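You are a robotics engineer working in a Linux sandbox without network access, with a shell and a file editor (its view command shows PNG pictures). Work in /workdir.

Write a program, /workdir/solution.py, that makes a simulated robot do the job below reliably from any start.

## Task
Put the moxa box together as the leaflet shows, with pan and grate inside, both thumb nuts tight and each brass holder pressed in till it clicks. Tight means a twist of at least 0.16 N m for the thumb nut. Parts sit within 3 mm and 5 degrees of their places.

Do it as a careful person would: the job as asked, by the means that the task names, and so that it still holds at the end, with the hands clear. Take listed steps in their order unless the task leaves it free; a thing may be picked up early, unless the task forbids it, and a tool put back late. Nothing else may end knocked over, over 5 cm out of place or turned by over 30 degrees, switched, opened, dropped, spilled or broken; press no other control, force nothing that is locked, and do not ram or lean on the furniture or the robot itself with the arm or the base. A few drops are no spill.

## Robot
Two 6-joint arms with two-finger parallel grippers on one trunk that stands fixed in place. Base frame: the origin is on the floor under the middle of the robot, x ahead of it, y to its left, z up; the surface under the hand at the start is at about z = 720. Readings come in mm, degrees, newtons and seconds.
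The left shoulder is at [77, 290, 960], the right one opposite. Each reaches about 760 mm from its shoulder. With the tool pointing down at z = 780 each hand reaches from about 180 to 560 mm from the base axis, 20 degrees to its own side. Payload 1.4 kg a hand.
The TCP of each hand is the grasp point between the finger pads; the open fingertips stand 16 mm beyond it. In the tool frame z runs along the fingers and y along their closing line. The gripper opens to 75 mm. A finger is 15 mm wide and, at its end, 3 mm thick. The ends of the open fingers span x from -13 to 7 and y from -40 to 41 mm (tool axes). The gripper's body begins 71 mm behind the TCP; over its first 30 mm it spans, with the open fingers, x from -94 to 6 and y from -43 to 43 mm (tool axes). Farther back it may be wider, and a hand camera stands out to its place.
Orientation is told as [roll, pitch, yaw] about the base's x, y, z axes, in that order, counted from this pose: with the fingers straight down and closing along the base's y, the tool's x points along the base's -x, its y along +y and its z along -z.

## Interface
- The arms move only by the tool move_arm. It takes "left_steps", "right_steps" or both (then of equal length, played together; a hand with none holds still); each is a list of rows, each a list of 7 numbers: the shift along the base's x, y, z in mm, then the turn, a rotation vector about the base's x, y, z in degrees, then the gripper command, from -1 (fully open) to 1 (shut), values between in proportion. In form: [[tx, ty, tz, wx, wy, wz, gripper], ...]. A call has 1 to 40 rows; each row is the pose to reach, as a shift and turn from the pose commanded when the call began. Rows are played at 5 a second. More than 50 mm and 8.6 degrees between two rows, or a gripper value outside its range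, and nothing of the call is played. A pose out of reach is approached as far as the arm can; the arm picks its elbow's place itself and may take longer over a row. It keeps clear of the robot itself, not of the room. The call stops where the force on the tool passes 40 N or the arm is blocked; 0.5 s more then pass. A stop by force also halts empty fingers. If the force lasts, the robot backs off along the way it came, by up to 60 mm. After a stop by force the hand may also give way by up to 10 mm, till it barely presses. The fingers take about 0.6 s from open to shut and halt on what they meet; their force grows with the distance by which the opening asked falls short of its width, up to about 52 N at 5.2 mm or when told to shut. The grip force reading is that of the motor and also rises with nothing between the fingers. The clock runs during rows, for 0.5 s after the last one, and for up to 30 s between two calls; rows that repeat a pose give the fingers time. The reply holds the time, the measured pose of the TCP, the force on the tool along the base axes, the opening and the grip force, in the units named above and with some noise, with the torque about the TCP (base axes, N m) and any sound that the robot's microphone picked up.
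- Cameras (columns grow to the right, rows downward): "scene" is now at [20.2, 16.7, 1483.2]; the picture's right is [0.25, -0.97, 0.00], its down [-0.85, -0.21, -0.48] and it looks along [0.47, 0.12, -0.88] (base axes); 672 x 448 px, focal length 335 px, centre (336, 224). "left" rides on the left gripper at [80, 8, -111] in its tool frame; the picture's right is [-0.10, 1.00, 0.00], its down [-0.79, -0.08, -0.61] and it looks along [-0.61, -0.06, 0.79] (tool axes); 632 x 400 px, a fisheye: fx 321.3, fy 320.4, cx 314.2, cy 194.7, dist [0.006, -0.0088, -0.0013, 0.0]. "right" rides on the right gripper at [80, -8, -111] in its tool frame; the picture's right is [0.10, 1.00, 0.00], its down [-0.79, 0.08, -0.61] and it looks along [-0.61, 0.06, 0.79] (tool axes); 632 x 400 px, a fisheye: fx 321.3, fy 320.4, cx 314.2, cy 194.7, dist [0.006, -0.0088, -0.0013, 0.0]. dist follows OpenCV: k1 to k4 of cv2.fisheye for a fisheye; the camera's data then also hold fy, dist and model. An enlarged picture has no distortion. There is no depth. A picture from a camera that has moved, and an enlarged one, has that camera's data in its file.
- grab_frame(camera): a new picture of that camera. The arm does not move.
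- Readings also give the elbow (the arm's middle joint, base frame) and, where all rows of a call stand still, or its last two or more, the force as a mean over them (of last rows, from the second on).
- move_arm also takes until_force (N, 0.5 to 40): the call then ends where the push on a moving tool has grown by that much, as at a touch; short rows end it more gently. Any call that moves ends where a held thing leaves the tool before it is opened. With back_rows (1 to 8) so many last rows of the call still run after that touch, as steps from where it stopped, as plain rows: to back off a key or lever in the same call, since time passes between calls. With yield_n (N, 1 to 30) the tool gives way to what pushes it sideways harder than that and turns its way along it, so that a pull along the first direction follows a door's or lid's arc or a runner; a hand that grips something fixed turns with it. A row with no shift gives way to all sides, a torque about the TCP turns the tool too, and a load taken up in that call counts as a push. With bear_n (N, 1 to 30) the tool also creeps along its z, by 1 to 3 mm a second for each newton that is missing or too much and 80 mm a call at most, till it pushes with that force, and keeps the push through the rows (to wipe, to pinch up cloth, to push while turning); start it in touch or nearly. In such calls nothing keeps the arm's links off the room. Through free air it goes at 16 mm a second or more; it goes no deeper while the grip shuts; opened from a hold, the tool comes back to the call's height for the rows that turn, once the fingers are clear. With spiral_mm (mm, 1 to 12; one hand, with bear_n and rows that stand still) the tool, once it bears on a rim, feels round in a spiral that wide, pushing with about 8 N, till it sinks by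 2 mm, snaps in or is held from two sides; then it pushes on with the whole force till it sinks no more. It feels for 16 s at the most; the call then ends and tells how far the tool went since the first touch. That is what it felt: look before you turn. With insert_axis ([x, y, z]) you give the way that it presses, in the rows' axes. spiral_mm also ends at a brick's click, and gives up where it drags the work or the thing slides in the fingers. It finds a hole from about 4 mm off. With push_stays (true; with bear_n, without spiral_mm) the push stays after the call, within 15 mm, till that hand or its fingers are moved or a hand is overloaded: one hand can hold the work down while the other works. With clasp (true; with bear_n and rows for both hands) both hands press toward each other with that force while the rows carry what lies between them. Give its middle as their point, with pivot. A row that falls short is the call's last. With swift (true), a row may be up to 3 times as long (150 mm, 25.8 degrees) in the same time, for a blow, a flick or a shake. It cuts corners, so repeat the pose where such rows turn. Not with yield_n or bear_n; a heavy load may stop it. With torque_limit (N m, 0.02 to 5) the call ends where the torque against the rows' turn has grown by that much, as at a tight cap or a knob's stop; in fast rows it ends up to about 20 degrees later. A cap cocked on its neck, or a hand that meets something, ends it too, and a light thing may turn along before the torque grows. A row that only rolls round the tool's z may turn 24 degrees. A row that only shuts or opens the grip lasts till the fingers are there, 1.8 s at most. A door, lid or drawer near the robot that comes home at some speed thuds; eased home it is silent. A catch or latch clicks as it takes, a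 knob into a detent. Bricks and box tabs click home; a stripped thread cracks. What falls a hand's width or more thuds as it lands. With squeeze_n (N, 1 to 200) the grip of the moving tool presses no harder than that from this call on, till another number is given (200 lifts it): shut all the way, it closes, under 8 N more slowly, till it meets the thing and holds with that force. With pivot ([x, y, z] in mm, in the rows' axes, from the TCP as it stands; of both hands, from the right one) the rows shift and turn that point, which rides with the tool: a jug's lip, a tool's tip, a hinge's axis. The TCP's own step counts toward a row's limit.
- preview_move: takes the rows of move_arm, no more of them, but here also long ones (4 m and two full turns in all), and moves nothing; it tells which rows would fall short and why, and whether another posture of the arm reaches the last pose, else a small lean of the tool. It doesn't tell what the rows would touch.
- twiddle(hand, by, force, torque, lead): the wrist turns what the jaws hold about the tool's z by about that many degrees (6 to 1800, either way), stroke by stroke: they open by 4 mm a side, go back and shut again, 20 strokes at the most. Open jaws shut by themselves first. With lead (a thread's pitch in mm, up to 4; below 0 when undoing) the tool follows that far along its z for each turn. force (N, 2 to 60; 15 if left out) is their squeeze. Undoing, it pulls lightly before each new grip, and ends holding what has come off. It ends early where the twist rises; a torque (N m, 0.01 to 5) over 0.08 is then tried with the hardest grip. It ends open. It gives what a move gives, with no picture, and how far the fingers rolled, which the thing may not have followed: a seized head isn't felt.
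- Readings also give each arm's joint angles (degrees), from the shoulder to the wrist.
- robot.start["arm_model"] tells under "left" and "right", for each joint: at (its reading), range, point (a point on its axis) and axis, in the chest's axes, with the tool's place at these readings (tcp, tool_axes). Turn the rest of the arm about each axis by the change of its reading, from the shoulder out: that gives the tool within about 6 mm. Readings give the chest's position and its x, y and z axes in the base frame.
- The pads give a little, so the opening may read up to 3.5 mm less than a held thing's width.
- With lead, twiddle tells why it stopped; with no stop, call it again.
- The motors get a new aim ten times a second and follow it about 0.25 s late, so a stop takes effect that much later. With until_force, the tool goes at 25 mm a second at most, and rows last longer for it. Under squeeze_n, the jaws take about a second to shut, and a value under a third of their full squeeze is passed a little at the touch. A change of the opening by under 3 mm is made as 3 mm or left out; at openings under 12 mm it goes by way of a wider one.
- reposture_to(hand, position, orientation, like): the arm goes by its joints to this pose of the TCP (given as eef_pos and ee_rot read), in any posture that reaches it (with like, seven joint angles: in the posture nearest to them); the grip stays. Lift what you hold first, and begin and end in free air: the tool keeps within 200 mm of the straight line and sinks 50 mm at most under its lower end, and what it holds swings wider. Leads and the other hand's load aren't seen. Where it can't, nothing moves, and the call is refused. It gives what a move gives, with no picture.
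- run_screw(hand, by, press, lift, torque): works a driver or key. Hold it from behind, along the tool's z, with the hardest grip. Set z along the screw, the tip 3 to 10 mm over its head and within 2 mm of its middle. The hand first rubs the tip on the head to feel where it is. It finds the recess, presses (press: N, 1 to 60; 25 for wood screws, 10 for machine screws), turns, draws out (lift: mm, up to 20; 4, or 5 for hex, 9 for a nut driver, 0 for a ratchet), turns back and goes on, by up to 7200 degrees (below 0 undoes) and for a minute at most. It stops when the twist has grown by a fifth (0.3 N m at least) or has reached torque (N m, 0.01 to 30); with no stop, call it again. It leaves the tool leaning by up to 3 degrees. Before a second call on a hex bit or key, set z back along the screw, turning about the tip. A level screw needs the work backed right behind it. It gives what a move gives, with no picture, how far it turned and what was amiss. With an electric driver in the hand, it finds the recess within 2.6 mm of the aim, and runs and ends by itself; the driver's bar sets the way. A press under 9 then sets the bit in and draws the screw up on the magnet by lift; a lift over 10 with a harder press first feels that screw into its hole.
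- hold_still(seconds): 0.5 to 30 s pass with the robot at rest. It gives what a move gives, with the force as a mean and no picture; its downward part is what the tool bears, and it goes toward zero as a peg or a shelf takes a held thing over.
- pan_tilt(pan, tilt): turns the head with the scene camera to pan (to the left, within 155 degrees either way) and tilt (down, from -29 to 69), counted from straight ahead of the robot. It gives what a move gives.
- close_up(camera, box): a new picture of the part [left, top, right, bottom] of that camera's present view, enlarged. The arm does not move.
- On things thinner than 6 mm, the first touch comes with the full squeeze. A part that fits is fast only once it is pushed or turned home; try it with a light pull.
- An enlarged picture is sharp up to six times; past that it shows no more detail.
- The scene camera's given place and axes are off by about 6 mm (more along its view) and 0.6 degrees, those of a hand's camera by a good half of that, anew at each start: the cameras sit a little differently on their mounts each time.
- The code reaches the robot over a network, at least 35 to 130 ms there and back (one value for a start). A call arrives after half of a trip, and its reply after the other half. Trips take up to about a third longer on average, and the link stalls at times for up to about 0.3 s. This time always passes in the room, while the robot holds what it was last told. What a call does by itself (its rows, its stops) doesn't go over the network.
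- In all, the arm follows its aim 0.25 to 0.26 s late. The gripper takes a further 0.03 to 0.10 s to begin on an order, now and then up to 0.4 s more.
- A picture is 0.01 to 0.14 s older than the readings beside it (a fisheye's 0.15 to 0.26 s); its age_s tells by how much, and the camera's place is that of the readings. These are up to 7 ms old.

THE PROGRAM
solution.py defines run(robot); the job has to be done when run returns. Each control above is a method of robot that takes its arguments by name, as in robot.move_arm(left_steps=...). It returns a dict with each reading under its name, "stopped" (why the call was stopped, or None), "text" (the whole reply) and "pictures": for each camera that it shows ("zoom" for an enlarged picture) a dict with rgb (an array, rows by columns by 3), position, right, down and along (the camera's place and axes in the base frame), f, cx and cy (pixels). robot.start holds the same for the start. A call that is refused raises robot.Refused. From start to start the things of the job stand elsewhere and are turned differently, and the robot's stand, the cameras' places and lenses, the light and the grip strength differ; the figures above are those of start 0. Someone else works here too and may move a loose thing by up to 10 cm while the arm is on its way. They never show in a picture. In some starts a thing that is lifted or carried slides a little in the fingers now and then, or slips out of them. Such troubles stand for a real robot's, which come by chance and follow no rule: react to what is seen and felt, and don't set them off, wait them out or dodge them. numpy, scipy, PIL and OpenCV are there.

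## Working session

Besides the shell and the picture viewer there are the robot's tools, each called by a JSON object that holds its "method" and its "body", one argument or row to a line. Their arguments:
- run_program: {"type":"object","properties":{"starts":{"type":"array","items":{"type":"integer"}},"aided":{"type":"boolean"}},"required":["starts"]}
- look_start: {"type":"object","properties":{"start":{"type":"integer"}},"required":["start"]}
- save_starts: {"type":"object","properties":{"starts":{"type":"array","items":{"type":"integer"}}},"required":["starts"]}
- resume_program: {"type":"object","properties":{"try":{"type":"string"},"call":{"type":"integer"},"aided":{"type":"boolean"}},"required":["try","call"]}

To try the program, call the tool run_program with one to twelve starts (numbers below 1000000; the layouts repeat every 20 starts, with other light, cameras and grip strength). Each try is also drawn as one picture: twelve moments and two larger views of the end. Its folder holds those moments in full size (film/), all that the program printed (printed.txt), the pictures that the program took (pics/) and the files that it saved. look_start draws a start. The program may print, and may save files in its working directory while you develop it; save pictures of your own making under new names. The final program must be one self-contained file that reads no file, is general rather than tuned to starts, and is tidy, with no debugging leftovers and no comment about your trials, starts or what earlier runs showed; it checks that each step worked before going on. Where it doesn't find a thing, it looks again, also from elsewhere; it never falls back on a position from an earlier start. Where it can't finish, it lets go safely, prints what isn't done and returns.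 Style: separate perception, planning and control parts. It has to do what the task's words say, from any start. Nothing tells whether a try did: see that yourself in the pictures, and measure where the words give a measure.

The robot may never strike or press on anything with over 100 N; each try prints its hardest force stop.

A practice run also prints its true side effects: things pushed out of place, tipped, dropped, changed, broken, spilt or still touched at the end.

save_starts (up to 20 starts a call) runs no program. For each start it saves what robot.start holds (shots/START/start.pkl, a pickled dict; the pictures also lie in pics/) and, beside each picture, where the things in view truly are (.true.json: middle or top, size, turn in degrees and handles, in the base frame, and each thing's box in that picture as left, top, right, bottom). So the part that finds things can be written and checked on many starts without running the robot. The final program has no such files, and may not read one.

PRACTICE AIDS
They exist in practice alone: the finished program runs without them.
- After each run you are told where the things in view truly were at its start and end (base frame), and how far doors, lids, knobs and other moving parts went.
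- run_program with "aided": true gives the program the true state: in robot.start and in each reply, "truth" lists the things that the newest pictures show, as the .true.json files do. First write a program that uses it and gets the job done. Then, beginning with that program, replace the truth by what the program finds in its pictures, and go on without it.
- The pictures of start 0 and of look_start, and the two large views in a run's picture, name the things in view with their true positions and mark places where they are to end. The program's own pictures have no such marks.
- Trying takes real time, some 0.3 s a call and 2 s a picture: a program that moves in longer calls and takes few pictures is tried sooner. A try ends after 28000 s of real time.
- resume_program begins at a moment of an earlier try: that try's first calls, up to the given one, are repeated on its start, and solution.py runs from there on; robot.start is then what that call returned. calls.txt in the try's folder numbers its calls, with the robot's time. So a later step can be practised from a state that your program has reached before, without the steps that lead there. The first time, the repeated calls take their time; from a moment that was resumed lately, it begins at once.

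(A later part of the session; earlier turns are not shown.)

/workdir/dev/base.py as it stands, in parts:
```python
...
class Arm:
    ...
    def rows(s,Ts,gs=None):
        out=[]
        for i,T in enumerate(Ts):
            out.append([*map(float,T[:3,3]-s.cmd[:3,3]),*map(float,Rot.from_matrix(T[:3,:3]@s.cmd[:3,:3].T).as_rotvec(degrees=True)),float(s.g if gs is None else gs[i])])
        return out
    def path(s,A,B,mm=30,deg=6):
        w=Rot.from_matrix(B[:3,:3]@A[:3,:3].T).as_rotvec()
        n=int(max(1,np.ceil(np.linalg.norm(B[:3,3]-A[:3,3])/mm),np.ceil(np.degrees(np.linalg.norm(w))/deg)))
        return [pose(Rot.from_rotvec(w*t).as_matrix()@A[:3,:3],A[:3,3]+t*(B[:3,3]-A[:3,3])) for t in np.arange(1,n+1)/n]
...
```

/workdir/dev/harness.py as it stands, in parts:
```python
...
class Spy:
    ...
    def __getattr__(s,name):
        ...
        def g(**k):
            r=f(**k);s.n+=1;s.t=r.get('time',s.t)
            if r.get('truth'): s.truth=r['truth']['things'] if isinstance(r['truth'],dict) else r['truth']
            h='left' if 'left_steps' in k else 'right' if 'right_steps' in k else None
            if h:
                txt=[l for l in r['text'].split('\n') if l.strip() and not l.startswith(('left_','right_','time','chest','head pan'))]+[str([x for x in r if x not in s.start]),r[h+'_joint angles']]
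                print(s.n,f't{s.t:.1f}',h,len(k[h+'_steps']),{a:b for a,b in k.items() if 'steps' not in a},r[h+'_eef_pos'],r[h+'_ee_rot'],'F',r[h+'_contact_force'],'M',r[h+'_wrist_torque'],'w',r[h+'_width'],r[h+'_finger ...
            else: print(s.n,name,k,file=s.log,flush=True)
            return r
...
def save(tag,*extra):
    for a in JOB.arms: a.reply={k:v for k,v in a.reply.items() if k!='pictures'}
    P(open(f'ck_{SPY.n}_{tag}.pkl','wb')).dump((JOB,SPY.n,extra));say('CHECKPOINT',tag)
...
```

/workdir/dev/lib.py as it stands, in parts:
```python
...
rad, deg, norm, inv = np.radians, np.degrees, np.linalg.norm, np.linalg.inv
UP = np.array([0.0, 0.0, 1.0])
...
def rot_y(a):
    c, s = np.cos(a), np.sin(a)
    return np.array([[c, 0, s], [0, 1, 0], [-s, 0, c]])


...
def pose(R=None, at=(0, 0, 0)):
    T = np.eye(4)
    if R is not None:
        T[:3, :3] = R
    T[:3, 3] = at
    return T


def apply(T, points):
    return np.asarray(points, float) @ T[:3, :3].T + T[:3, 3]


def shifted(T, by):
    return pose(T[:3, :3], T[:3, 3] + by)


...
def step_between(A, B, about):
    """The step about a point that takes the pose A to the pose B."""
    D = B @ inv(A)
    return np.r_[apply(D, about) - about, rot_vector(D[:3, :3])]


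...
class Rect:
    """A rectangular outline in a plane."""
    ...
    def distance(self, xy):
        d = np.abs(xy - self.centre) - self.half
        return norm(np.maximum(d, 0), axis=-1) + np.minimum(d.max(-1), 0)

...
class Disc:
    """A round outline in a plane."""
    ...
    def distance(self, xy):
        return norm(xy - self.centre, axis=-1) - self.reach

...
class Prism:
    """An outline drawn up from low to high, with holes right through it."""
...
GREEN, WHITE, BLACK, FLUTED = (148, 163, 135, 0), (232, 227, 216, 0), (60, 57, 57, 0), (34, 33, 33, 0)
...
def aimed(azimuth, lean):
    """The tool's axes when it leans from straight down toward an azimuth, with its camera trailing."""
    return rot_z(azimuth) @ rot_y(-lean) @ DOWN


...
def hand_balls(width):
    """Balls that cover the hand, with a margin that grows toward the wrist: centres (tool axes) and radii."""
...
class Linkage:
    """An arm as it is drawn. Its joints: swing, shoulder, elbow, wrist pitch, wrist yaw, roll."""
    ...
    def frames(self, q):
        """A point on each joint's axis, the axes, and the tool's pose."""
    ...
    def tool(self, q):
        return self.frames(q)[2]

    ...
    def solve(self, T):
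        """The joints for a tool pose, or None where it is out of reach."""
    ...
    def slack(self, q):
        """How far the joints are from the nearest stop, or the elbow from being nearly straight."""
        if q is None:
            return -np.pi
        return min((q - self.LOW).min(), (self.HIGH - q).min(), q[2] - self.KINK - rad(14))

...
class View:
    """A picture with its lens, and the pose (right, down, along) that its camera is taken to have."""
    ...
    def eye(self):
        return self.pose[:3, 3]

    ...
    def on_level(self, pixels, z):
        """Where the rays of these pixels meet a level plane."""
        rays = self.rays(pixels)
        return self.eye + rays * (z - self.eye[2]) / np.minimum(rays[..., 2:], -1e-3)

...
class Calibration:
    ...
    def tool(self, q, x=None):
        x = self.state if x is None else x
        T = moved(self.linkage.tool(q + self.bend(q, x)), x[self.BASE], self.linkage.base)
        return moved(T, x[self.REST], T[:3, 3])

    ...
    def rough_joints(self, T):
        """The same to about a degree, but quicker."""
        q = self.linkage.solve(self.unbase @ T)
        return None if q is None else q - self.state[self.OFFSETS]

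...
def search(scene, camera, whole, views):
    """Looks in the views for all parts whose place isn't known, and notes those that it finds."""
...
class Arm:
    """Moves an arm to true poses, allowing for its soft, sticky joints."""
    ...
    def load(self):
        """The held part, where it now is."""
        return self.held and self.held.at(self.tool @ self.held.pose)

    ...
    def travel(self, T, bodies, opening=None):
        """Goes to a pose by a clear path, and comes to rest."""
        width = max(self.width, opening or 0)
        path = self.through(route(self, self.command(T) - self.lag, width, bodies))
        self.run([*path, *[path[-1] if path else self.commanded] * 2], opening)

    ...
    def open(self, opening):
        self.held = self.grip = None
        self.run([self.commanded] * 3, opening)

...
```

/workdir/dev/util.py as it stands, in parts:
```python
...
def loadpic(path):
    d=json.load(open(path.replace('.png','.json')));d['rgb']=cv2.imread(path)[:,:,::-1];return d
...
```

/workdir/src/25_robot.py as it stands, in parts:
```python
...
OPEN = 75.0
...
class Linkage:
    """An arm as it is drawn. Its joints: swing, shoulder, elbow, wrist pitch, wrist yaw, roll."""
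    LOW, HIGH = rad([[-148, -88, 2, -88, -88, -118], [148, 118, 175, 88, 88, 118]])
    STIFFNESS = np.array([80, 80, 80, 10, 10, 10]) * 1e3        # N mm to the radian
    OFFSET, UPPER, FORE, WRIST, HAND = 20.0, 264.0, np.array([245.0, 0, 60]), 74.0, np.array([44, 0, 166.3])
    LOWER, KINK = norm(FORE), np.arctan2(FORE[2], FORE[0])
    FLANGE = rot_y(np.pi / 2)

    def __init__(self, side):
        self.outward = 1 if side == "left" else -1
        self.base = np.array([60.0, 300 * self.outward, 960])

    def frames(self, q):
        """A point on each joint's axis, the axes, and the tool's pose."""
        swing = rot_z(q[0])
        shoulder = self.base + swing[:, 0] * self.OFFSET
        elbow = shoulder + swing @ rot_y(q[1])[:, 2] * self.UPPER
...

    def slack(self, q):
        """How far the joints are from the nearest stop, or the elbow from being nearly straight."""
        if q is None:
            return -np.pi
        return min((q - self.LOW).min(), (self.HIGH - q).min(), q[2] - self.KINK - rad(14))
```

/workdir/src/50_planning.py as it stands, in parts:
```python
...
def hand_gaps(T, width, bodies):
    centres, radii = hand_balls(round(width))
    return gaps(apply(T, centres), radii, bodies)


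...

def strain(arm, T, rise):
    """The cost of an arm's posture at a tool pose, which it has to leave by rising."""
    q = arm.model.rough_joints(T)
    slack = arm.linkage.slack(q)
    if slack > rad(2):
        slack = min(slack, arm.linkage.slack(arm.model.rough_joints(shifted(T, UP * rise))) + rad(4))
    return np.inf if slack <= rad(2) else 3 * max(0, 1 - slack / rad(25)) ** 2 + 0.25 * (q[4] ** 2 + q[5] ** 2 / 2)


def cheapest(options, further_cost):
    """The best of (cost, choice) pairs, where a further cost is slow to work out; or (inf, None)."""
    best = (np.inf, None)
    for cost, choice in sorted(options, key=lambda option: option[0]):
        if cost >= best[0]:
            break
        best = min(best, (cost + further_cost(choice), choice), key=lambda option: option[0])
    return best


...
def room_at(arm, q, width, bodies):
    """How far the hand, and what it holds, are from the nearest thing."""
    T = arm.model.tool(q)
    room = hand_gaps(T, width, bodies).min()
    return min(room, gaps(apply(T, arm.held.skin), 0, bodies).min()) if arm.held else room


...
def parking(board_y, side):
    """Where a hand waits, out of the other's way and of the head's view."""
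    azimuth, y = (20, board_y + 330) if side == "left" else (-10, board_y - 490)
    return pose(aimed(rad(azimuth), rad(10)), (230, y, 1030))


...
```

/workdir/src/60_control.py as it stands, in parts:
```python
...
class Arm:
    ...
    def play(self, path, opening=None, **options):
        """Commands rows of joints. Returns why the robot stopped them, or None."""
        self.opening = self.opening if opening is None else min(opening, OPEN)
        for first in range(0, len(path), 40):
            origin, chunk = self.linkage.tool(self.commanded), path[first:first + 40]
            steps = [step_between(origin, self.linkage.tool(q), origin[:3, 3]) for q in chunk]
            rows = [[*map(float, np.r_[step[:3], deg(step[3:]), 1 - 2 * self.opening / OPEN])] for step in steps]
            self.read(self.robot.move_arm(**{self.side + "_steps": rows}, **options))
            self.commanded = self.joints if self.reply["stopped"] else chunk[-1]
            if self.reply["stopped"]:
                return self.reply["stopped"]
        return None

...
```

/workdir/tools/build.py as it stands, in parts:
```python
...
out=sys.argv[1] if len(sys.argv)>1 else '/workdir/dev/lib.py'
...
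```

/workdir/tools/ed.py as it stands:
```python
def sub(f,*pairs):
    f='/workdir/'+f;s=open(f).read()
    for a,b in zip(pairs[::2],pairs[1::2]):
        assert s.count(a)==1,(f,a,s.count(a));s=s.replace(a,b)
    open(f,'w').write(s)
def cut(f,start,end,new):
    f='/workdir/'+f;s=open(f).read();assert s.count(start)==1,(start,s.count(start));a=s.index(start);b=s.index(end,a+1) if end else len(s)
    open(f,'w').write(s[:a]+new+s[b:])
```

{"method": "resume_program", "body": {
  "try": "011_start1",
  "call": 124,
  "aided": true
}}

```text
start 1: the program ran to its end; ended at 188 s after 14 calls; force stops 0; side effects: none; picture: runs/013_start1/film.png
truly, at the start (base frame, mm): ash pan middle [388.0, 340.0, 743.0], turned -90.0 degrees; ember grate middle [393.0, 500.0, 743.0], turned -90.0 degrees; moxa box lid middle [543.0, 400.0, 752.0], turned -90.0 degrees; moxa stick middle [478.0, -55.0, 779.0], turned -90.0 degrees; moxa stick middle [478.0, -118.0, 779.0], turned -90.0 degrees; moxa stick middle [478.0, -181.0, 779.0], turned -90.0 degrees; moxa stick middle [478.0, -244.0, 779.0], turned -90.0 degrees; thumb nut middle [309.0, 262.0, 729.0], turned -103.0 degrees; thumb nut middle [440.0, 154.0, 743.0], turned 19.0 degrees; brass holder middle [297.0, 36.0, 734.0], turned -64.0 degrees; brass holder middle [575.0, 27.0, 750.0], turned -11.0 degrees; brass holder middle [575.0, -164.0, 750.0], turned -95.0 degrees; brass holder middle [343.0, -309.0, 734.0], turned 145.0 degrees; moxa box work board middle [488.0, 150.0, 736.0], turned -90.0 degrees; moxa box middle [568.0, 150.0, 775.0], turned -90.0 degrees
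truly, at the end (base frame, mm): ash pan middle [568.0, 149.0, 751.0], turned -90.0 degrees; ember grate middle [569.0, 150.0, 771.0], turned -90.0 degrees; moxa box lid middle [568.0, 151.0, 812.0], turned -90.0 degrees; moxa stick middle [478.0, -55.0, 779.0], turned -90.0 degrees; moxa stick middle [478.0, -118.0, 779.0], turned -90.0 degrees; moxa stick middle [478.0, -181.0, 779.0], turned -90.0 degrees; moxa stick middle [478.0, -244.0, 779.0], turned -90.0 degrees; thumb nut middle [309.0, 262.0, 729.0], turned -103.0 degrees; thumb nut middle [440.0, 154.0, 743.0], turned 19.0 degrees; brass holder middle [297.0, 36.0, 734.0], turned -64.0 degrees; brass holder middle [575.0, 27.0, 750.0], turned -11.0 degrees; brass holder middle [575.0, -164.0, 750.0], turned -95.0 degrees; brass holder middle [343.0, -309.0, 734.0], turned 145.0 degrees; moxa box work board middle [488.0, 150.0, 736.0], turned -90.0 degrees; moxa box middle [568.0, 150.0, 775.0], turned -90.0 degrees
[133 t184] pose True rest [ 0.8  0.4 -0.1] [0.05 0.11 0.  ]
[134 t184] find thumb nut OK m0.43 n108 moved [-0.6  0.1  0.9] [-0.1 -0.9 -0. ] err[0.  0.6 1.8] tilt 2.0/0 yaw -89.9/-103.0
[137 t187] settle [ -6.5  -5.4 -32. ] [-0.1 -1.1 -0.6] lag [ -4.3  18.2  11.4 -32.7   1.5  -2.4]
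[138 t188] the fingers met something beside the thumb nut
```

```bash
cd /workdir; cat runs/013*/calls.log | grep -v close_up | cut -c1-600 | head -30
```

```text
125 grab_frame {'camera': 'scene'}
132 t183.6 left 14 {} [309.8, 266.2, 792.8] [-0.7, -25.7, -1.2] F [0.0, -0.3, 0.0] M [-0.03, 0.02, 0.01] w 37.0 0.1  left hand out of reach, approached as far as the arm can: row 12 (row 12: the arm would meet the robot's body; short by 7.0 mm and 1.0 degrees) left joints allow a turn about the tool's z of: [130.0, -120.0] ['left hand out of reach, approached as far as the arm can'] [8.2, 1.8, 0.0, 152.7, -0.1, 92.4, 6.3]
133 grab_frame {'camera': 'left'}
# pose True rest [ 0.8  0.4 -0.1] [0.05 0.11 0.  ]
# find thumb nut OK m0.43 n108 moved [-0.6  0.1  0.9] [-0.1 -0.9 -0. ] err[0.  0.6 1.8] tilt 2.0/0 yaw -89.9/-103.0
135 t185.3 left 9 {} [309.8, 266.2, 792.8] [-0.7, -25.6, -1.2] F [0.3, 0.8, 0.3] M [-0.02, 0.03, 0.0] w 37.0 0.1  left hand out of reach, approached as far as the arm can: row 1 (row 1: the arm would meet the robot's body; short by 7.0 mm and 1.0 degrees) left joints allow a turn about the tool's z of: [130.0, -120.0] ['left hand out of reach, approached as far as the arm can'] [8.2, 1.8, 0.0, 152.7, -0.1, 92.4, 6.3]
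136 t186.1 left 9 {} [309.8, 266.2, 792.8] [-0.7, -25.6, -1.2] F [-0.3, 0.9, -0.5] M [-0.01, -0.01, 0.0] w 37.0 0.0  left hand out of reach, approached as far as the arm can: row 1 (row 1: the arm would meet the robot's body; short by 7.0 mm and 1.0 degrees) left joints allow a turn about the tool's z of: [130.0, -120.0] ['left hand out of reach, approached as far as the arm can'] [8.2, 1.8, 0.0, 152.7, -0.1, 92.4, 6.3]
137 t186.9 left 9 {} [309.8, 266.2, 792.8] [-0.7, -25.6, -1.2] F [-0.2, -0.1, 1.2] M [-0.02, -0.01, 0.03] w 37.0 0.0  left hand out of reach, approached as far as the arm can: row 1 (row 1: the arm would meet the robot's body; short by 7.0 mm and 1.0 degrees) left joints allow a turn about the tool's z of: [130.0, -120.0] ['left hand out of reach, approached as far as the arm can'] [8.2, 1.8, 0.0, 152.7, -0.1, 92.4, 6.3]
# settle [ -6.5  -5.4 -32. ] [-0.1 -1.1 -0.6] lag [ -4.3  18.2  11.4 -32.7   1.5  -2.4]
138 t187.7 left 6 {} [309.8, 266.2, 792.8] [-0.7, -25.6, -1.2] F [-0.2, 0.7, -0.5] M [-0.02, -0.01, -0.01] w 37.0 0.1  left hand out of reach, approached as far as the arm can: row 1 (row 1: the arm would meet the robot's body; short by 23.0 mm and 1.0 degrees) left joints allow a turn about the tool's z of: [130.0, -120.0] ['left hand out of reach, approached as far as the arm can'] [8.2, 1.8, 0.0, 152.7, -0.1, 92.4, 6.3]
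# the fingers met something beside the thumb nut
```

```bash
cd /workdir
cat > solution.py <<'EOF'
import sys; sys.path.insert(0,'/workdir/dev')
from util import *
def run(robot):
    arms=[Arm(robot,s) for s in('left','right')];out=[]
    for a in arms: a.travel(pose(aimed(rad(40*a.linkage.outward),rad(10)),(300,a.linkage.outward*450,1000)),[])
    rng=np.random.default_rng(int(abs(robot.start['right_eef_pos'][1])*10))
    while len(out)<450:
        a=arms[len(out)%3==2];b=rad(rng.uniform(-90,45))*a.linkage.outward;r=rng.uniform(150,480)
        T=pose(aimed(b+rad(rng.uniform(-110,110))*rng.uniform(.3,1),rad(rng.uniform(-35,65))),np.r_[a.linkage.base[:2]+r*np.array([np.cos(b),np.sin(b)]),rng.choice([740,770,800,860,950,1030])])
        q=a.linkage.solve(T)
        if a.linkage.slack(q)<rad(2) or T[0,3]<190: continue
        O=a.linkage.tool(a.commanded);rows=[]
        for t in (.25,.5,.7,.85,1):
            s=step_between(O,a.linkage.tool(a.commanded+t*(q-a.commanded)),O[:3,3]);rows.append([*map(float,np.r_[s[:3],deg(s[3:]),-1])])
        try: txt=robot.preview_move(**{a.side+'_steps':rows})['text']
        except robot.Refused as e: txt='REF '+str(e)
        out.append((a.side,a.commanded,q,txt))
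    pickle.dump(out,open('prev.pkl','wb'))
EOF
```

```text
(no output)
```

{"method": "run_program", "body": {
  "starts": [1,4],
  "aided": true
}}

```text
start 1: the program ran to its end; ended at 53 s after 452 calls; force stops 0; side effects: none; picture: runs/014_start1/film.png
truly, at the start (base frame, mm): ash pan middle [388.0, 340.0, 743.0], turned -90.0 degrees; ember grate middle [393.0, 500.0, 743.0], turned -90.0 degrees; moxa box lid middle [543.0, 400.0, 752.0], turned -90.0 degrees; moxa stick middle [478.0, -55.0, 779.0], turned -90.0 degrees; moxa stick middle [478.0, -118.0, 779.0], turned -90.0 degrees; moxa stick middle [478.0, -181.0, 779.0], turned -90.0 degrees; moxa stick middle [478.0, -244.0, 779.0], turned -90.0 degrees; thumb nut middle [309.0, 262.0, 729.0], turned -103.0 degrees; thumb nut middle [440.0, 154.0, 743.0], turned 19.0 degrees; brass holder middle [297.0, 36.0, 734.0], turned -64.0 degrees; brass holder middle [575.0, 27.0, 750.0], turned -11.0 degrees; brass holder middle [575.0, -164.0, 750.0], turned -95.0 degrees; brass holder middle [343.0, -309.0, 734.0], turned 145.0 degrees; moxa box work board middle [488.0, 150.0, 736.0], turned -90.0 degrees; moxa box middle [568.0, 150.0, 775.0], turned -90.0 degrees
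truly, at the end (base frame, mm): ash pan middle [388.0, 340.0, 743.0], turned -90.0 degrees; ember grate middle [393.0, 500.0, 743.0], turned -90.0 degrees; moxa box lid middle [543.0, 400.0, 752.0], turned -90.0 degrees; moxa stick middle [478.0, -55.0, 779.0], turned -90.0 degrees; moxa stick middle [478.0, -118.0, 779.0], turned -90.0 degrees; moxa stick middle [478.0, -181.0, 779.0], turned -90.0 degrees; moxa stick middle [478.0, -244.0, 779.0], turned -90.0 degrees; thumb nut middle [309.0, 262.0, 729.0], turned -103.0 degrees; thumb nut middle [440.0, 154.0, 743.0], turned 19.0 degrees; brass holder middle [297.0, 36.0, 734.0], turned -64.0 degrees; brass holder middle [575.0, 27.0, 750.0], turned -11.0 degrees; brass holder middle [575.0, -164.0, 750.0], turned -95.0 degrees; brass holder middle [343.0, -309.0, 734.0], turned 145.0 degrees; moxa box work board middle [488.0, 150.0, 736.0], turned -90.0 degrees

start 4: the program ran to its end; ended at 62 s after 452 calls; force stops 0; side effects: none; picture: runs/014_start4/film.png
truly, at the start (base frame, mm): ash pan middle [388.0, 240.0, 743.0], turned -90.0 degrees; ember grate middle [393.0, 400.0, 743.0], turned -90.0 degrees; moxa box lid middle [543.0, 300.0, 752.0], turned -90.0 degrees; moxa stick middle [478.0, -155.0, 779.0], turned -90.0 degrees; moxa stick middle [478.0, -218.0, 779.0], turned -90.0 degrees; moxa stick middle [478.0, -281.0, 779.0], turned -90.0 degrees; moxa stick middle [478.0, -344.0, 779.0], turned -90.0 degrees; thumb nut middle [432.0, 63.0, 743.0], turned 109.0 degrees; thumb nut middle [362.0, 12.0, 743.0], turned -115.0 degrees; brass holder middle [378.0, -279.0, 750.0], turned 115.0 degrees; brass holder middle [261.0, -279.0, 736.0], turned 50.0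 degrees; brass holder middle [534.0, -243.0, 750.0], turned 175.0 degrees; brass holder middle [348.0, -375.0, 750.0], turned 64.0 degrees; moxa box work board middle [488.0, 50.0, 736.0], turned -90.0 degrees; moxa box middle [568.0, 50.0, 775.0], turned -90.0 degrees
truly, at the end (base frame, mm): ash pan middle [388.0, 240.0, 743.0], turned -90.0 degrees; ember grate middle [393.0, 400.0, 743.0], turned -90.0 degrees; moxa box lid middle [543.0, 300.0, 752.0], turned -90.0 degrees; moxa stick middle [478.0, -155.0, 779.0], turned -90.0 degrees; moxa stick middle [478.0, -218.0, 779.0], turned -90.0 degrees; moxa stick middle [478.0, -281.0, 779.0], turned -90.0 degrees; moxa stick middle [478.0, -344.0, 779.0], turned -90.0 degrees; thumb nut middle [432.0, 63.0, 743.0], turned 109.0 degrees; thumb nut middle [362.0, 12.0, 743.0], turned -115.0 degrees; brass holder middle [378.0, -279.0, 750.0], turned 115.0 degrees; brass holder middle [261.0, -279.0, 736.0], turned 50.0 degrees; brass holder middle [534.0, -243.0, 750.0], turned 175.0 degrees; brass holder middle [348.0, -375.0, 750.0], turned 64.0 degrees
```

```bash
cd /workdir; python3 -c "
import pickle,glob,re,collections
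o=sum((pickle.load(open(f,'rb')) for f in glob.glob('runs/014*/prev.pkl')),[])
c=collections.Counter(re.sub(r'[-\d.]+','#',x[3])[:260] for x in o)
for k,v in c.most_common(12): print(v,repr(k))
print([x[3] for x in o if 'body' in x[3]][:2])
"
```

```text
811 'every row is in reach'
36 "left hand would fall short: row # (row #: the arm would meet the robot's body; short by # mm and # degrees; no clear posture reaches the last pose from here; it does with the tool turned by [#, #, #] degrees about the base axes)"
14 "right hand would fall short: row # (row #: the arm would meet the robot's body; short by # mm and # degrees; no clear posture reaches the last pose from here; it does with the tool turned by [#, #, #] degrees about the base axes)"
12 "left hand would fall short: row #, # (row #: the arm would meet the robot's body; short by # mm and # degrees; no clear posture reaches the last pose from here; it does with the tool turned by [#, #, #] degrees about the base axes)"
8 "left hand would fall short: row # (row #: the arm would meet the robot's body; short by # mm and # degrees; no clear posture reaches the last pose from here)"
5 "left hand would fall short: row #, # (row #: the arm would meet the robot's body; short by # mm and # degrees; no clear posture reaches the last pose from here)"
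5 "left hand would fall short: row #, #, # (row #: the arm would meet the robot's body; short by # mm and # degrees; no clear posture reaches the last pose from here; it does with the tool turned by [#, #, #] degrees about the base axes)"
4 "right hand would fall short: row # (row #: the arm would meet the robot's body; short by # mm and # degrees; no clear posture reaches the last pose from here)"
2 "right hand would fall short: row #, # (row #: the arm would meet the robot's body; short by # mm and # degrees; no clear posture reaches the last pose from here; it does with the tool turned by [#, #, #] degrees about the base axes)"
1 "right hand would fall short: row #, #, # (row #: the arm would meet the robot's body; short by # mm and # degrees; no clear posture reaches the last pose from here; it does with the tool turned by [#, #, #] degrees about the base axes)"
1 "right hand would fall short: row #, # (row #: the arm would meet the robot's body; short by # mm and # degrees; no clear posture reaches the last pose from here)"
1 'right hand would fall short: row # (row #: joint # at its end (# is at the shoulder); short by # mm and # degrees; another posture of the arm reaches the last pose)'
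["left hand would fall short: row 4, 5 (row 4: the arm would meet the robot's body; short by 19.0 mm and 3.0 degrees; no clear posture reaches the last pose from here; it does with the tool turned by [5.0, 30.0, 0.0] degrees about the base axes)", "left hand would fall short: row 5 (row 5: the arm would meet the robot's body; short by 33.0 mm and 4.0 degrees; no clear posture reaches the last pose from here; it does with the tool turned by [-9.0, 29.0, 0.0] degrees about the base axes)"]
```

```bash
cd /workdir; cat > dev/u15.py <<'EOF'
from util import *
import glob,re
o=sum((pickle.load(open(f,'rb')) for f in glob.glob('runs/014*/prev.pkl')),[])
D=[]
for side,q0,q,txt in o:
    L=Linkage(side);P,A,T=L.frames(q);m=np.array([1,L.outward,1])
    bad='body' in txt;short=float(re.search(r'short by ([\d.]+)',txt).group(1)) if bad else 0
    cam=apply(T,(80,-8*-L.outward,-111))
    D.append(np.r_[bad,short,txt.count(',')*0+(len(re.search(r'short: row ([\d, ]+)',txt).group(1).split(',')) if bad else 0),cam*m,P[3]*m,T[:3,3]*m,deg(q),P[4]*m])
D=np.array(D);np.save('/tmp/D.npy',D)
im=np.full((900,1800,3),255,np.uint8)
b=np.array([60,300])
for d in D[np.argsort(D[:,0])]:
    c=(0,0,255) if d[0] else (0,160,0)
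    for k,p in enumerate((d[3:6],d[6:9])):
        cv2.circle(im,(int(k*600+norm(p[:2]-b)*1.2),int(900-(p[2]-650)*1.3)),3,c,-1)
    cv2.circle(im,(int(1200+(d[14]-60)*4),int(450-d[15]*4)),3,c,-1)
for r in range(0,500,50): cv2.putText(im,str(r),(int(r*1.2),890),0,.4,0);cv2.putText(im,str(r),(600+int(r*1.2),890),0,.4,0)
for z in range(700,1350,50): cv2.putText(im,str(z),(0,int(900-(z-650)*1.3)),0,.4,0)
for e in range(60,180,20): cv2.putText(im,str(e),(1200+(e-60)*4,890),0,.4,0)
for e in range(-80,90,20): cv2.putText(im,str(e),(1200,450-e*4),0,.4,0)
cv2.imwrite('v/a.png',im)
EOF
python3 dev/u15.py
```

```text
(no output)
```

View /workdir/v/a.png

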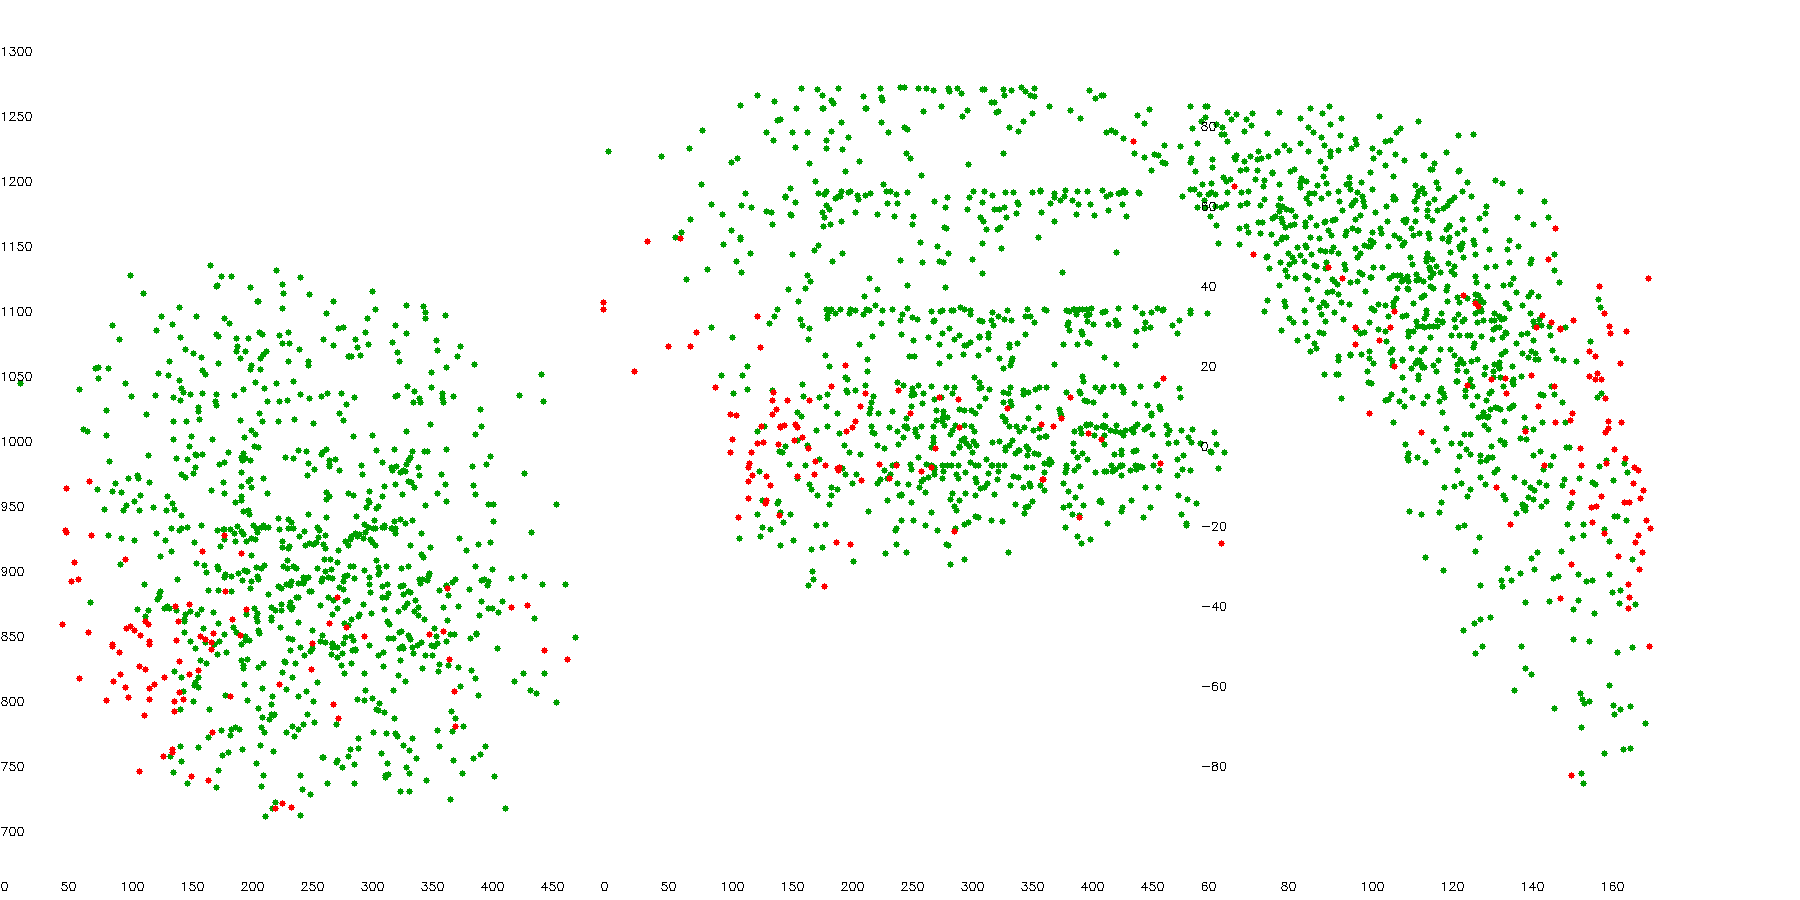

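```bash
cd /workdir; cat > dev/u16.py <<'EOF'
from util import *
D=np.load('/tmp/D.npy')
im=np.full((900,1800,3),255,np.uint8)
for d in D[np.argsort(D[:,0])]:
    c=(0,0,255) if d[0] else (0,160,0);p=d[3:6]
    cv2.circle(im,(int(50+p[0]*1.5),int(900-(p[2]-650)*1.7)),3,c,-1)
    if p[2]<930: cv2.circle(im,(int(950+p[0]*1.5),int(900-(p[1]+150)*1.2)),3,c,-1)
for r in range(0,500,50): cv2.putText(im,str(r),(int(50+r*1.5),890),0,.4,0);cv2.putText(im,str(r),(950+int(r*1.5),890),0,.4,0)
for z in range(700,1200,50): cv2.putText(im,str(z),(0,int(900-(z-650)*1.7)),0,.4,0)
for z in range(-100,600,50): cv2.putText(im,str(z),(900,int(900-(z+150)*1.2)),0,.4,0)
cv2.imwrite('v/a.png',im)
EOF
python3 dev/u16.py
```

```text
(no output)
```

View /workdir/v/a.png

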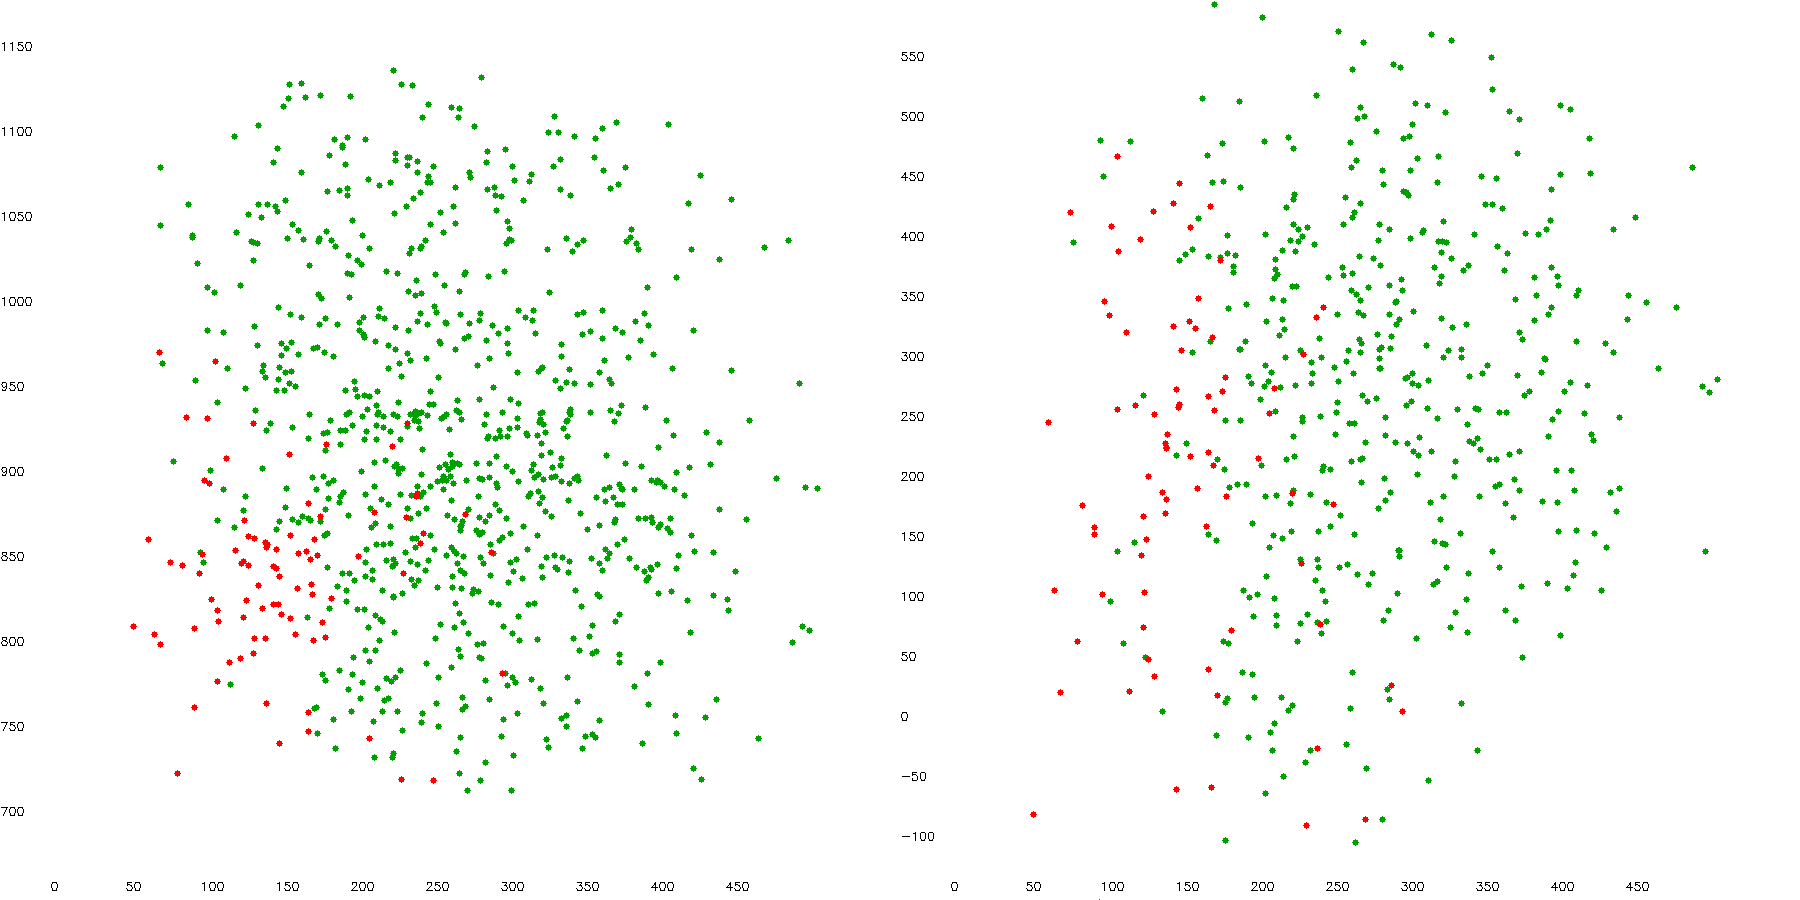

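```bash
cd /workdir; cat > dev/u17.py <<'EOF'
from util import *
import glob,re
o=sum((pickle.load(open(f,'rb')) for f in glob.glob('runs/014*/prev.pkl')),[])
C,Rr=hand_balls(75);C,Rr=np.r_[C[:-25:6],C[-34:]],np.r_[Rr[:-25:6],Rr[-34:]]
P=[];bad=[];Q=[]
for side,q0,q,txt in o:
    L=Linkage(side)
    P.append(np.array([apply(L.tool(q0+t*(q-q0)),C)*[1,L.outward,1] for t in(.6,.8,.9,1)]));bad.append('body' in txt);Q.append(q*[L.outward,1,1,1,L.outward,L.outward])
P=np.array(P);bad=np.array(bad);Q=deg(Q)
def dist(x1,y1,z0,z1,rb=45):
    p=Prism(Rect(2*x1,2*y1),z0,z1,WHITE);c=Prism(Disc(2*rb,60,300),z0,1000,WHITE)
    return (np.minimum(p.distance(P),c.distance(P))-Rr).min((1,2))
from scipy.optimize import minimize
def loss(v):
    d=dist(*v[:5]);return np.mean(np.logaddexp(0,np.where(bad,d-v[5],v[5]-d)/4).clip(0,4))
r=minimize(loss,[150,420,790,840,45,8],method='Nelder-Mead',options=dict(maxfev=500,initial_simplex=np.r_[[[0]*6],np.eye(6)*15]+[150,420,790,840,45,8]));print(r.x,r.fun)
d=dist(*r.x[:5]);print('bad',np.sort(d[bad]).round()[-40:]);print('good',np.sort(d[~bad]).round()[:70])
for i in np.flatnonzero(bad&(d>r.x[5]+6)): print(d[i].round(),Q[i].round(),o[i][3][:110])
v=View(loadpic('start0/pics/000_scene.png'));print(v.on_level([(124,292),(83,400),(560,388)],r.x[3]))
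EOF
python3 dev/u17.py
```

```text
[150.05 415.18 803.35 828.06  35.68  14.97] 0.04032190603823632
bad [-3. -2. -2. -1. -1.  1.  2.  3.  3.  3.  4.  4.  5.  6.  6.  6.  6.  7.  7.  7.  7.  8. 11. 11. 12. 12. 13. 13. 14. 15. 15. 16. 17. 18. 19. 19. 20. 22. 23. 42.]
good [ 8. 12. 13. 13. 14. 15. 15. 16. 17. 17. 17. 18. 19. 19. 20. 20. 21. 21. 21. 21. 21. 21. 22. 22. 22. 23. 23. 23. 23. 23. 23. 24. 24. 24. 25. 25. 26. 26. 27. 27. 27. 27.
 27. 28. 28. 28. 29. 29. 29. 29. 29. 29. 29. 29. 30. 30. 30. 31. 31. 31. 32. 32. 32. 32. 33. 33. 34. 34. 34. 35.]
22.0 [-58. -50. 147.  48.  29. -34.] right hand would fall short: row 5 (row 5: the arm would meet the robot's body; short by 21.0 mm and 6.0 degre
23.0 [ 16. -28. 153.  32.   9. -21.] left hand would fall short: row 5 (row 5: the arm would meet the robot's body; short by 30.0 mm and 2.0 degree
42.0 [-46.  46. 153. -81.   4.  -2.] left hand would fall short: row 5 (row 5: the arm would meet the robot's body; short by 5.0 mm and 1.0 degrees
[[ 115.04  478.31  828.06]
 [ -73.89  443.3   828.06]
 [ 147.93 -357.7   828.06]]
```

```bash
cd /workdir; cat > /tmp/e.py <<'EOF'
import sys; sys.path.insert(0,'/workdir/tools')
from ed import *
sub('src/25_robot.py','''    LOW, HIGH = rad([[-148, -88, 2, -88, -88, -118], [148, 118, 175, 88, 88, 118]])''','''    LOW, HIGH = rad([[-148, -88, 2, -72, -88, -118], [148, 118, 165, 88, 88, 118]])''',
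'''    def slack(self, q):''','''    def room(self, q):
        """How far the hand is from what the robot keeps it out of: its deck, and the foot of the arm."""
        centres, radii = hand_balls(OPEN)
        points = apply(self.tool(q), centres[-34:])
        return (np.minimum(self.DECK.distance(points), self.foot.distance(points)) - radii[-34:]).min()

    def slack(self, q):''',
'''    FLANGE = rot_y(np.pi / 2)
''','''    FLANGE = rot_y(np.pi / 2)
    DECK = Prism(Rect(344, 900), 0, 851, BLACK)
''','''        self.base = np.array([60.0, 300 * self.outward, 960])
''','''        self.base = np.array([60.0, 300 * self.outward, 960])
        self.foot = Prism(Disc(125, *self.base[:2]), 0, 1020, BLACK)
''')
cut('src/50_planning.py','def strain(','def cheapest','''def strain(arm, T, rise):
    """The cost of an arm's posture at a tool pose, which it has to leave by rising."""
    q = arm.model.rough_joints(T)
    slack = arm.linkage.slack(q)
    if slack > rad(2):
        risen = arm.model.rough_joints(shifted(T, UP * rise))
        slack = min(slack, arm.linkage.slack(risen) + rad(4))
    if slack <= rad(2) or T[0, 3] < 400 and min(arm.linkage.room(q), arm.linkage.room(risen)) < 8:
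        return np.inf
    return 3 * max(0, 1 - slack / rad(25)) ** 2 + 0.25 * (q[4] ** 2 + q[5] ** 2 / 2)


''')
sub('src/50_planning.py','''    room = hand_gaps(T, width, bodies).min()
''','''    room = min(hand_gaps(T, width, bodies).min(), arm.linkage.room(q) + 20)
''')
sub('src/60_control.py','''            self.commanded = self.joints if self.reply["stopped"] else chunk[-1]
            if self.reply["stopped"]:
                return self.reply["stopped"]
''','''            stopped = self.reply["stopped"] or ("out of reach" if "out of reach" in self.reply["text"] else None)
            self.commanded = self.joints if stopped else chunk[-1]
            if stopped:
                return stopped
''')
sub('dev/harness.py',"""not l.startswith(('left_','right_','time','chest','head pan'))]+[str([x for x in r if x not in s.start]),r[h+'_joint angles']]""","""not l.startswith(('left_','right_','time','chest','head pan','left joints','right joints'))]""")
EOF
python3 /tmp/e.py; python3 tools/build.py; python3 -c "
import sys; sys.path.insert(0,'dev')
from util import *
print(len(hand_balls(75)[1]),hand_balls(75)[1][-36:])"
cat > solution.py <<'EOF'
import sys; sys.path.insert(0,'/workdir/dev')
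from util import *
def run(robot):
    a=Arm(robot,'left');r=Arm(robot,'right');r.travel(parking(120,'right'),[]);out=[];rng=np.random.default_rng(0);L=a.linkage
    for p,(at,az,ln) in enumerate([((565,150,900),0,25),((600,110,910),-15,50),((400,60,880),-40,25)]):
        T=pose(aimed(rad(az),rad(ln)),at);a.travel(T,[])
        for s in 'ABCDE':
            for k in range(7):
                G=shifted(T,rng.uniform(-2,2,3));q=L.solve(G);up=(L.solve(shifted(G,UP*12))-q);sg=np.where(up<0,-1,1);m=np.array([0,1,1,1,0,0])
                H=np.array([1,1,.83,.67,.5,.33,.17,0]);D=np.array([1,-1,.8,-.6,.5,-.3,.1,0])
                big=m*sg*np.maximum(abs(up),rad(1.3))
                if s=='A': path=[q+h*up+d*rad(1)*(1-m) for h,d in zip(H,D)]
                if s=='B': path=[q+h*up+d*rad([1,0,1,1,1,1]) for h,d in zip(H,D)]
                if s=='C': path=[q+h*big+d*rad(1)*(1-m) for h,d in zip(H,D)]
                if s=='D': path=[q+h*(big+rad(1.3)*(1-m)) for h in H]
                if s=='E': path=[q+h*(big+rad(1.3)*(1-m)) for h in (1,1,.8,.6,.45,.33,.24,.16,.1,.05,.02,0)]
                a.run(path);e1=a.joints-q;q2=L.solve(shifted(G,-UP*12))
                if k%3==0: a.run([q+t*(q2-q) for t in np.arange(1,7)/6])
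                out.append((p,s,q,up,e1,a.joints-q2 if k%3==0 else None))
    pickle.dump(out,open('set.pkl','wb'))
EOF
```

```text
394 [ 5.22  5.22  5.22  5.22  5.22  5.22 19.   19.   19.   19.   19.   19.   19.   19.   19.   19.   19.   19.   19.   19.   19.   19.   19.   19.   19.   19.   24.    9.
  9.    9.    9.    9.    9.   46.   46.   46.  ]
```

{"method": "run_program", "body": {
  "starts": [1,4],
  "aided": true
}}

```text
start 1: the program ran to its end; ended at 341 s after 154 calls; force stops 0; side effects: none; picture: runs/015_start1/film.png
truly, at the start (base frame, mm): ash pan middle [388.0, 340.0, 743.0], turned -90.0 degrees; ember grate middle [393.0, 500.0, 743.0], turned -90.0 degrees; moxa box lid middle [543.0, 400.0, 752.0], turned -90.0 degrees; moxa stick middle [478.0, -55.0, 779.0], turned -90.0 degrees; moxa stick middle [478.0, -118.0, 779.0], turned -90.0 degrees; moxa stick middle [478.0, -181.0, 779.0], turned -90.0 degrees; moxa stick middle [478.0, -244.0, 779.0], turned -90.0 degrees; thumb nut middle [309.0, 262.0, 729.0], turned -103.0 degrees; thumb nut middle [440.0, 154.0, 743.0], turned 19.0 degrees; brass holder middle [297.0, 36.0, 734.0], turned -64.0 degrees; brass holder middle [575.0, 27.0, 750.0], turned -11.0 degrees; brass holder middle [575.0, -164.0, 750.0], turned -95.0 degrees; brass holder middle [343.0, -309.0, 734.0], turned 145.0 degrees; moxa box work board middle [488.0, 150.0, 736.0], turned -90.0 degrees; moxa box middle [568.0, 150.0, 775.0], turned -90.0 degrees
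truly, at the end (base frame, mm): ash pan middle [388.0, 340.0, 743.0], turned -90.0 degrees; ember grate middle [393.0, 500.0, 743.0], turned -90.0 degrees; moxa box lid middle [543.0, 400.0, 752.0], turned -90.0 degrees; moxa stick middle [478.0, -55.0, 779.0], turned -90.0 degrees; moxa stick middle [478.0, -118.0, 779.0], turned -90.0 degrees; moxa stick middle [478.0, -181.0, 779.0], turned -90.0 degrees; moxa stick middle [478.0, -244.0, 779.0], turned -90.0 degrees; thumb nut middle [309.0, 262.0, 729.0], turned -103.0 degrees; thumb nut middle [440.0, 154.0, 743.0], turned 19.0 degrees; brass holder middle [297.0, 36.0, 734.0], turned -64.0 degrees; brass holder middle [575.0, 27.0, 750.0], turned -11.0 degrees; brass holder middle [575.0, -164.0, 750.0], turned -95.0 degrees; brass holder middle [343.0, -309.0, 734.0], turned 145.0 degrees; moxa box work board middle [488.0, 150.0, 736.0], turned -90.0 degrees; moxa box middle [568.0, 150.0, 775.0], turned -90.0 degrees

start 4: the program ran to its end; ended at 343 s after 154 calls; force stops 0; side effects: none; picture: runs/015_start4/film.png
truly, at the start (base frame, mm): ash pan middle [388.0, 240.0, 743.0], turned -90.0 degrees; ember grate middle [393.0, 400.0, 743.0], turned -90.0 degrees; moxa box lid middle [543.0, 300.0, 752.0], turned -90.0 degrees; moxa stick middle [478.0, -155.0, 779.0], turned -90.0 degrees; moxa stick middle [478.0, -218.0, 779.0], turned -90.0 degrees; moxa stick middle [478.0, -281.0, 779.0], turned -90.0 degrees; moxa stick middle [478.0, -344.0, 779.0], turned -90.0 degrees; thumb nut middle [432.0, 63.0, 743.0], turned 109.0 degrees; thumb nut middle [362.0, 12.0, 743.0], turned -115.0 degrees; brass holder middle [378.0, -279.0, 750.0], turned 115.0 degrees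; brass holder middle [261.0, -279.0, 736.0], turned 50.0 degrees; brass holder middle [534.0, -243.0, 750.0], turned 175.0 degrees; brass holder middle [348.0, -375.0, 750.0], turned 64.0 degrees; moxa box work board middle [488.0, 50.0, 736.0], turned -90.0 degrees; moxa box middle [568.0, 50.0, 775.0], turned -90.0 degrees
truly, at the end (base frame, mm): ash pan middle [388.0, 240.0, 743.0], turned -90.0 degrees; ember grate middle [393.0, 400.0, 743.0], turned -90.0 degrees; moxa box lid middle [543.0, 300.0, 752.0], turned -90.0 degrees; moxa stick middle [478.0, -155.0, 779.0], turned -90.0 degrees; moxa stick middle [478.0, -218.0, 779.0], turned -90.0 degrees; moxa stick middle [478.0, -281.0, 779.0], turned -90.0 degrees; moxa stick middle [478.0, -344.0, 779.0], turned -90.0 degrees; thumb nut middle [432.0, 63.0, 743.0], turned 109.0 degrees; thumb nut middle [362.0, 12.0, 743.0], turned -115.0 degrees; brass holder middle [378.0, -279.0, 750.0], turned 115.0 degrees; brass holder middle [261.0, -279.0, 736.0], turned 50.0 degrees; brass holder middle [534.0, -243.0, 750.0], turned 175.0 degrees; brass holder middle [348.0, -375.0, 750.0], turned 64.0 degrees; moxa box work board middle [488.0, 50.0, 736.0], turned -90.0 degrees; moxa box middle [568.0, 50.0, 775.0], turned -90.0 degrees
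```

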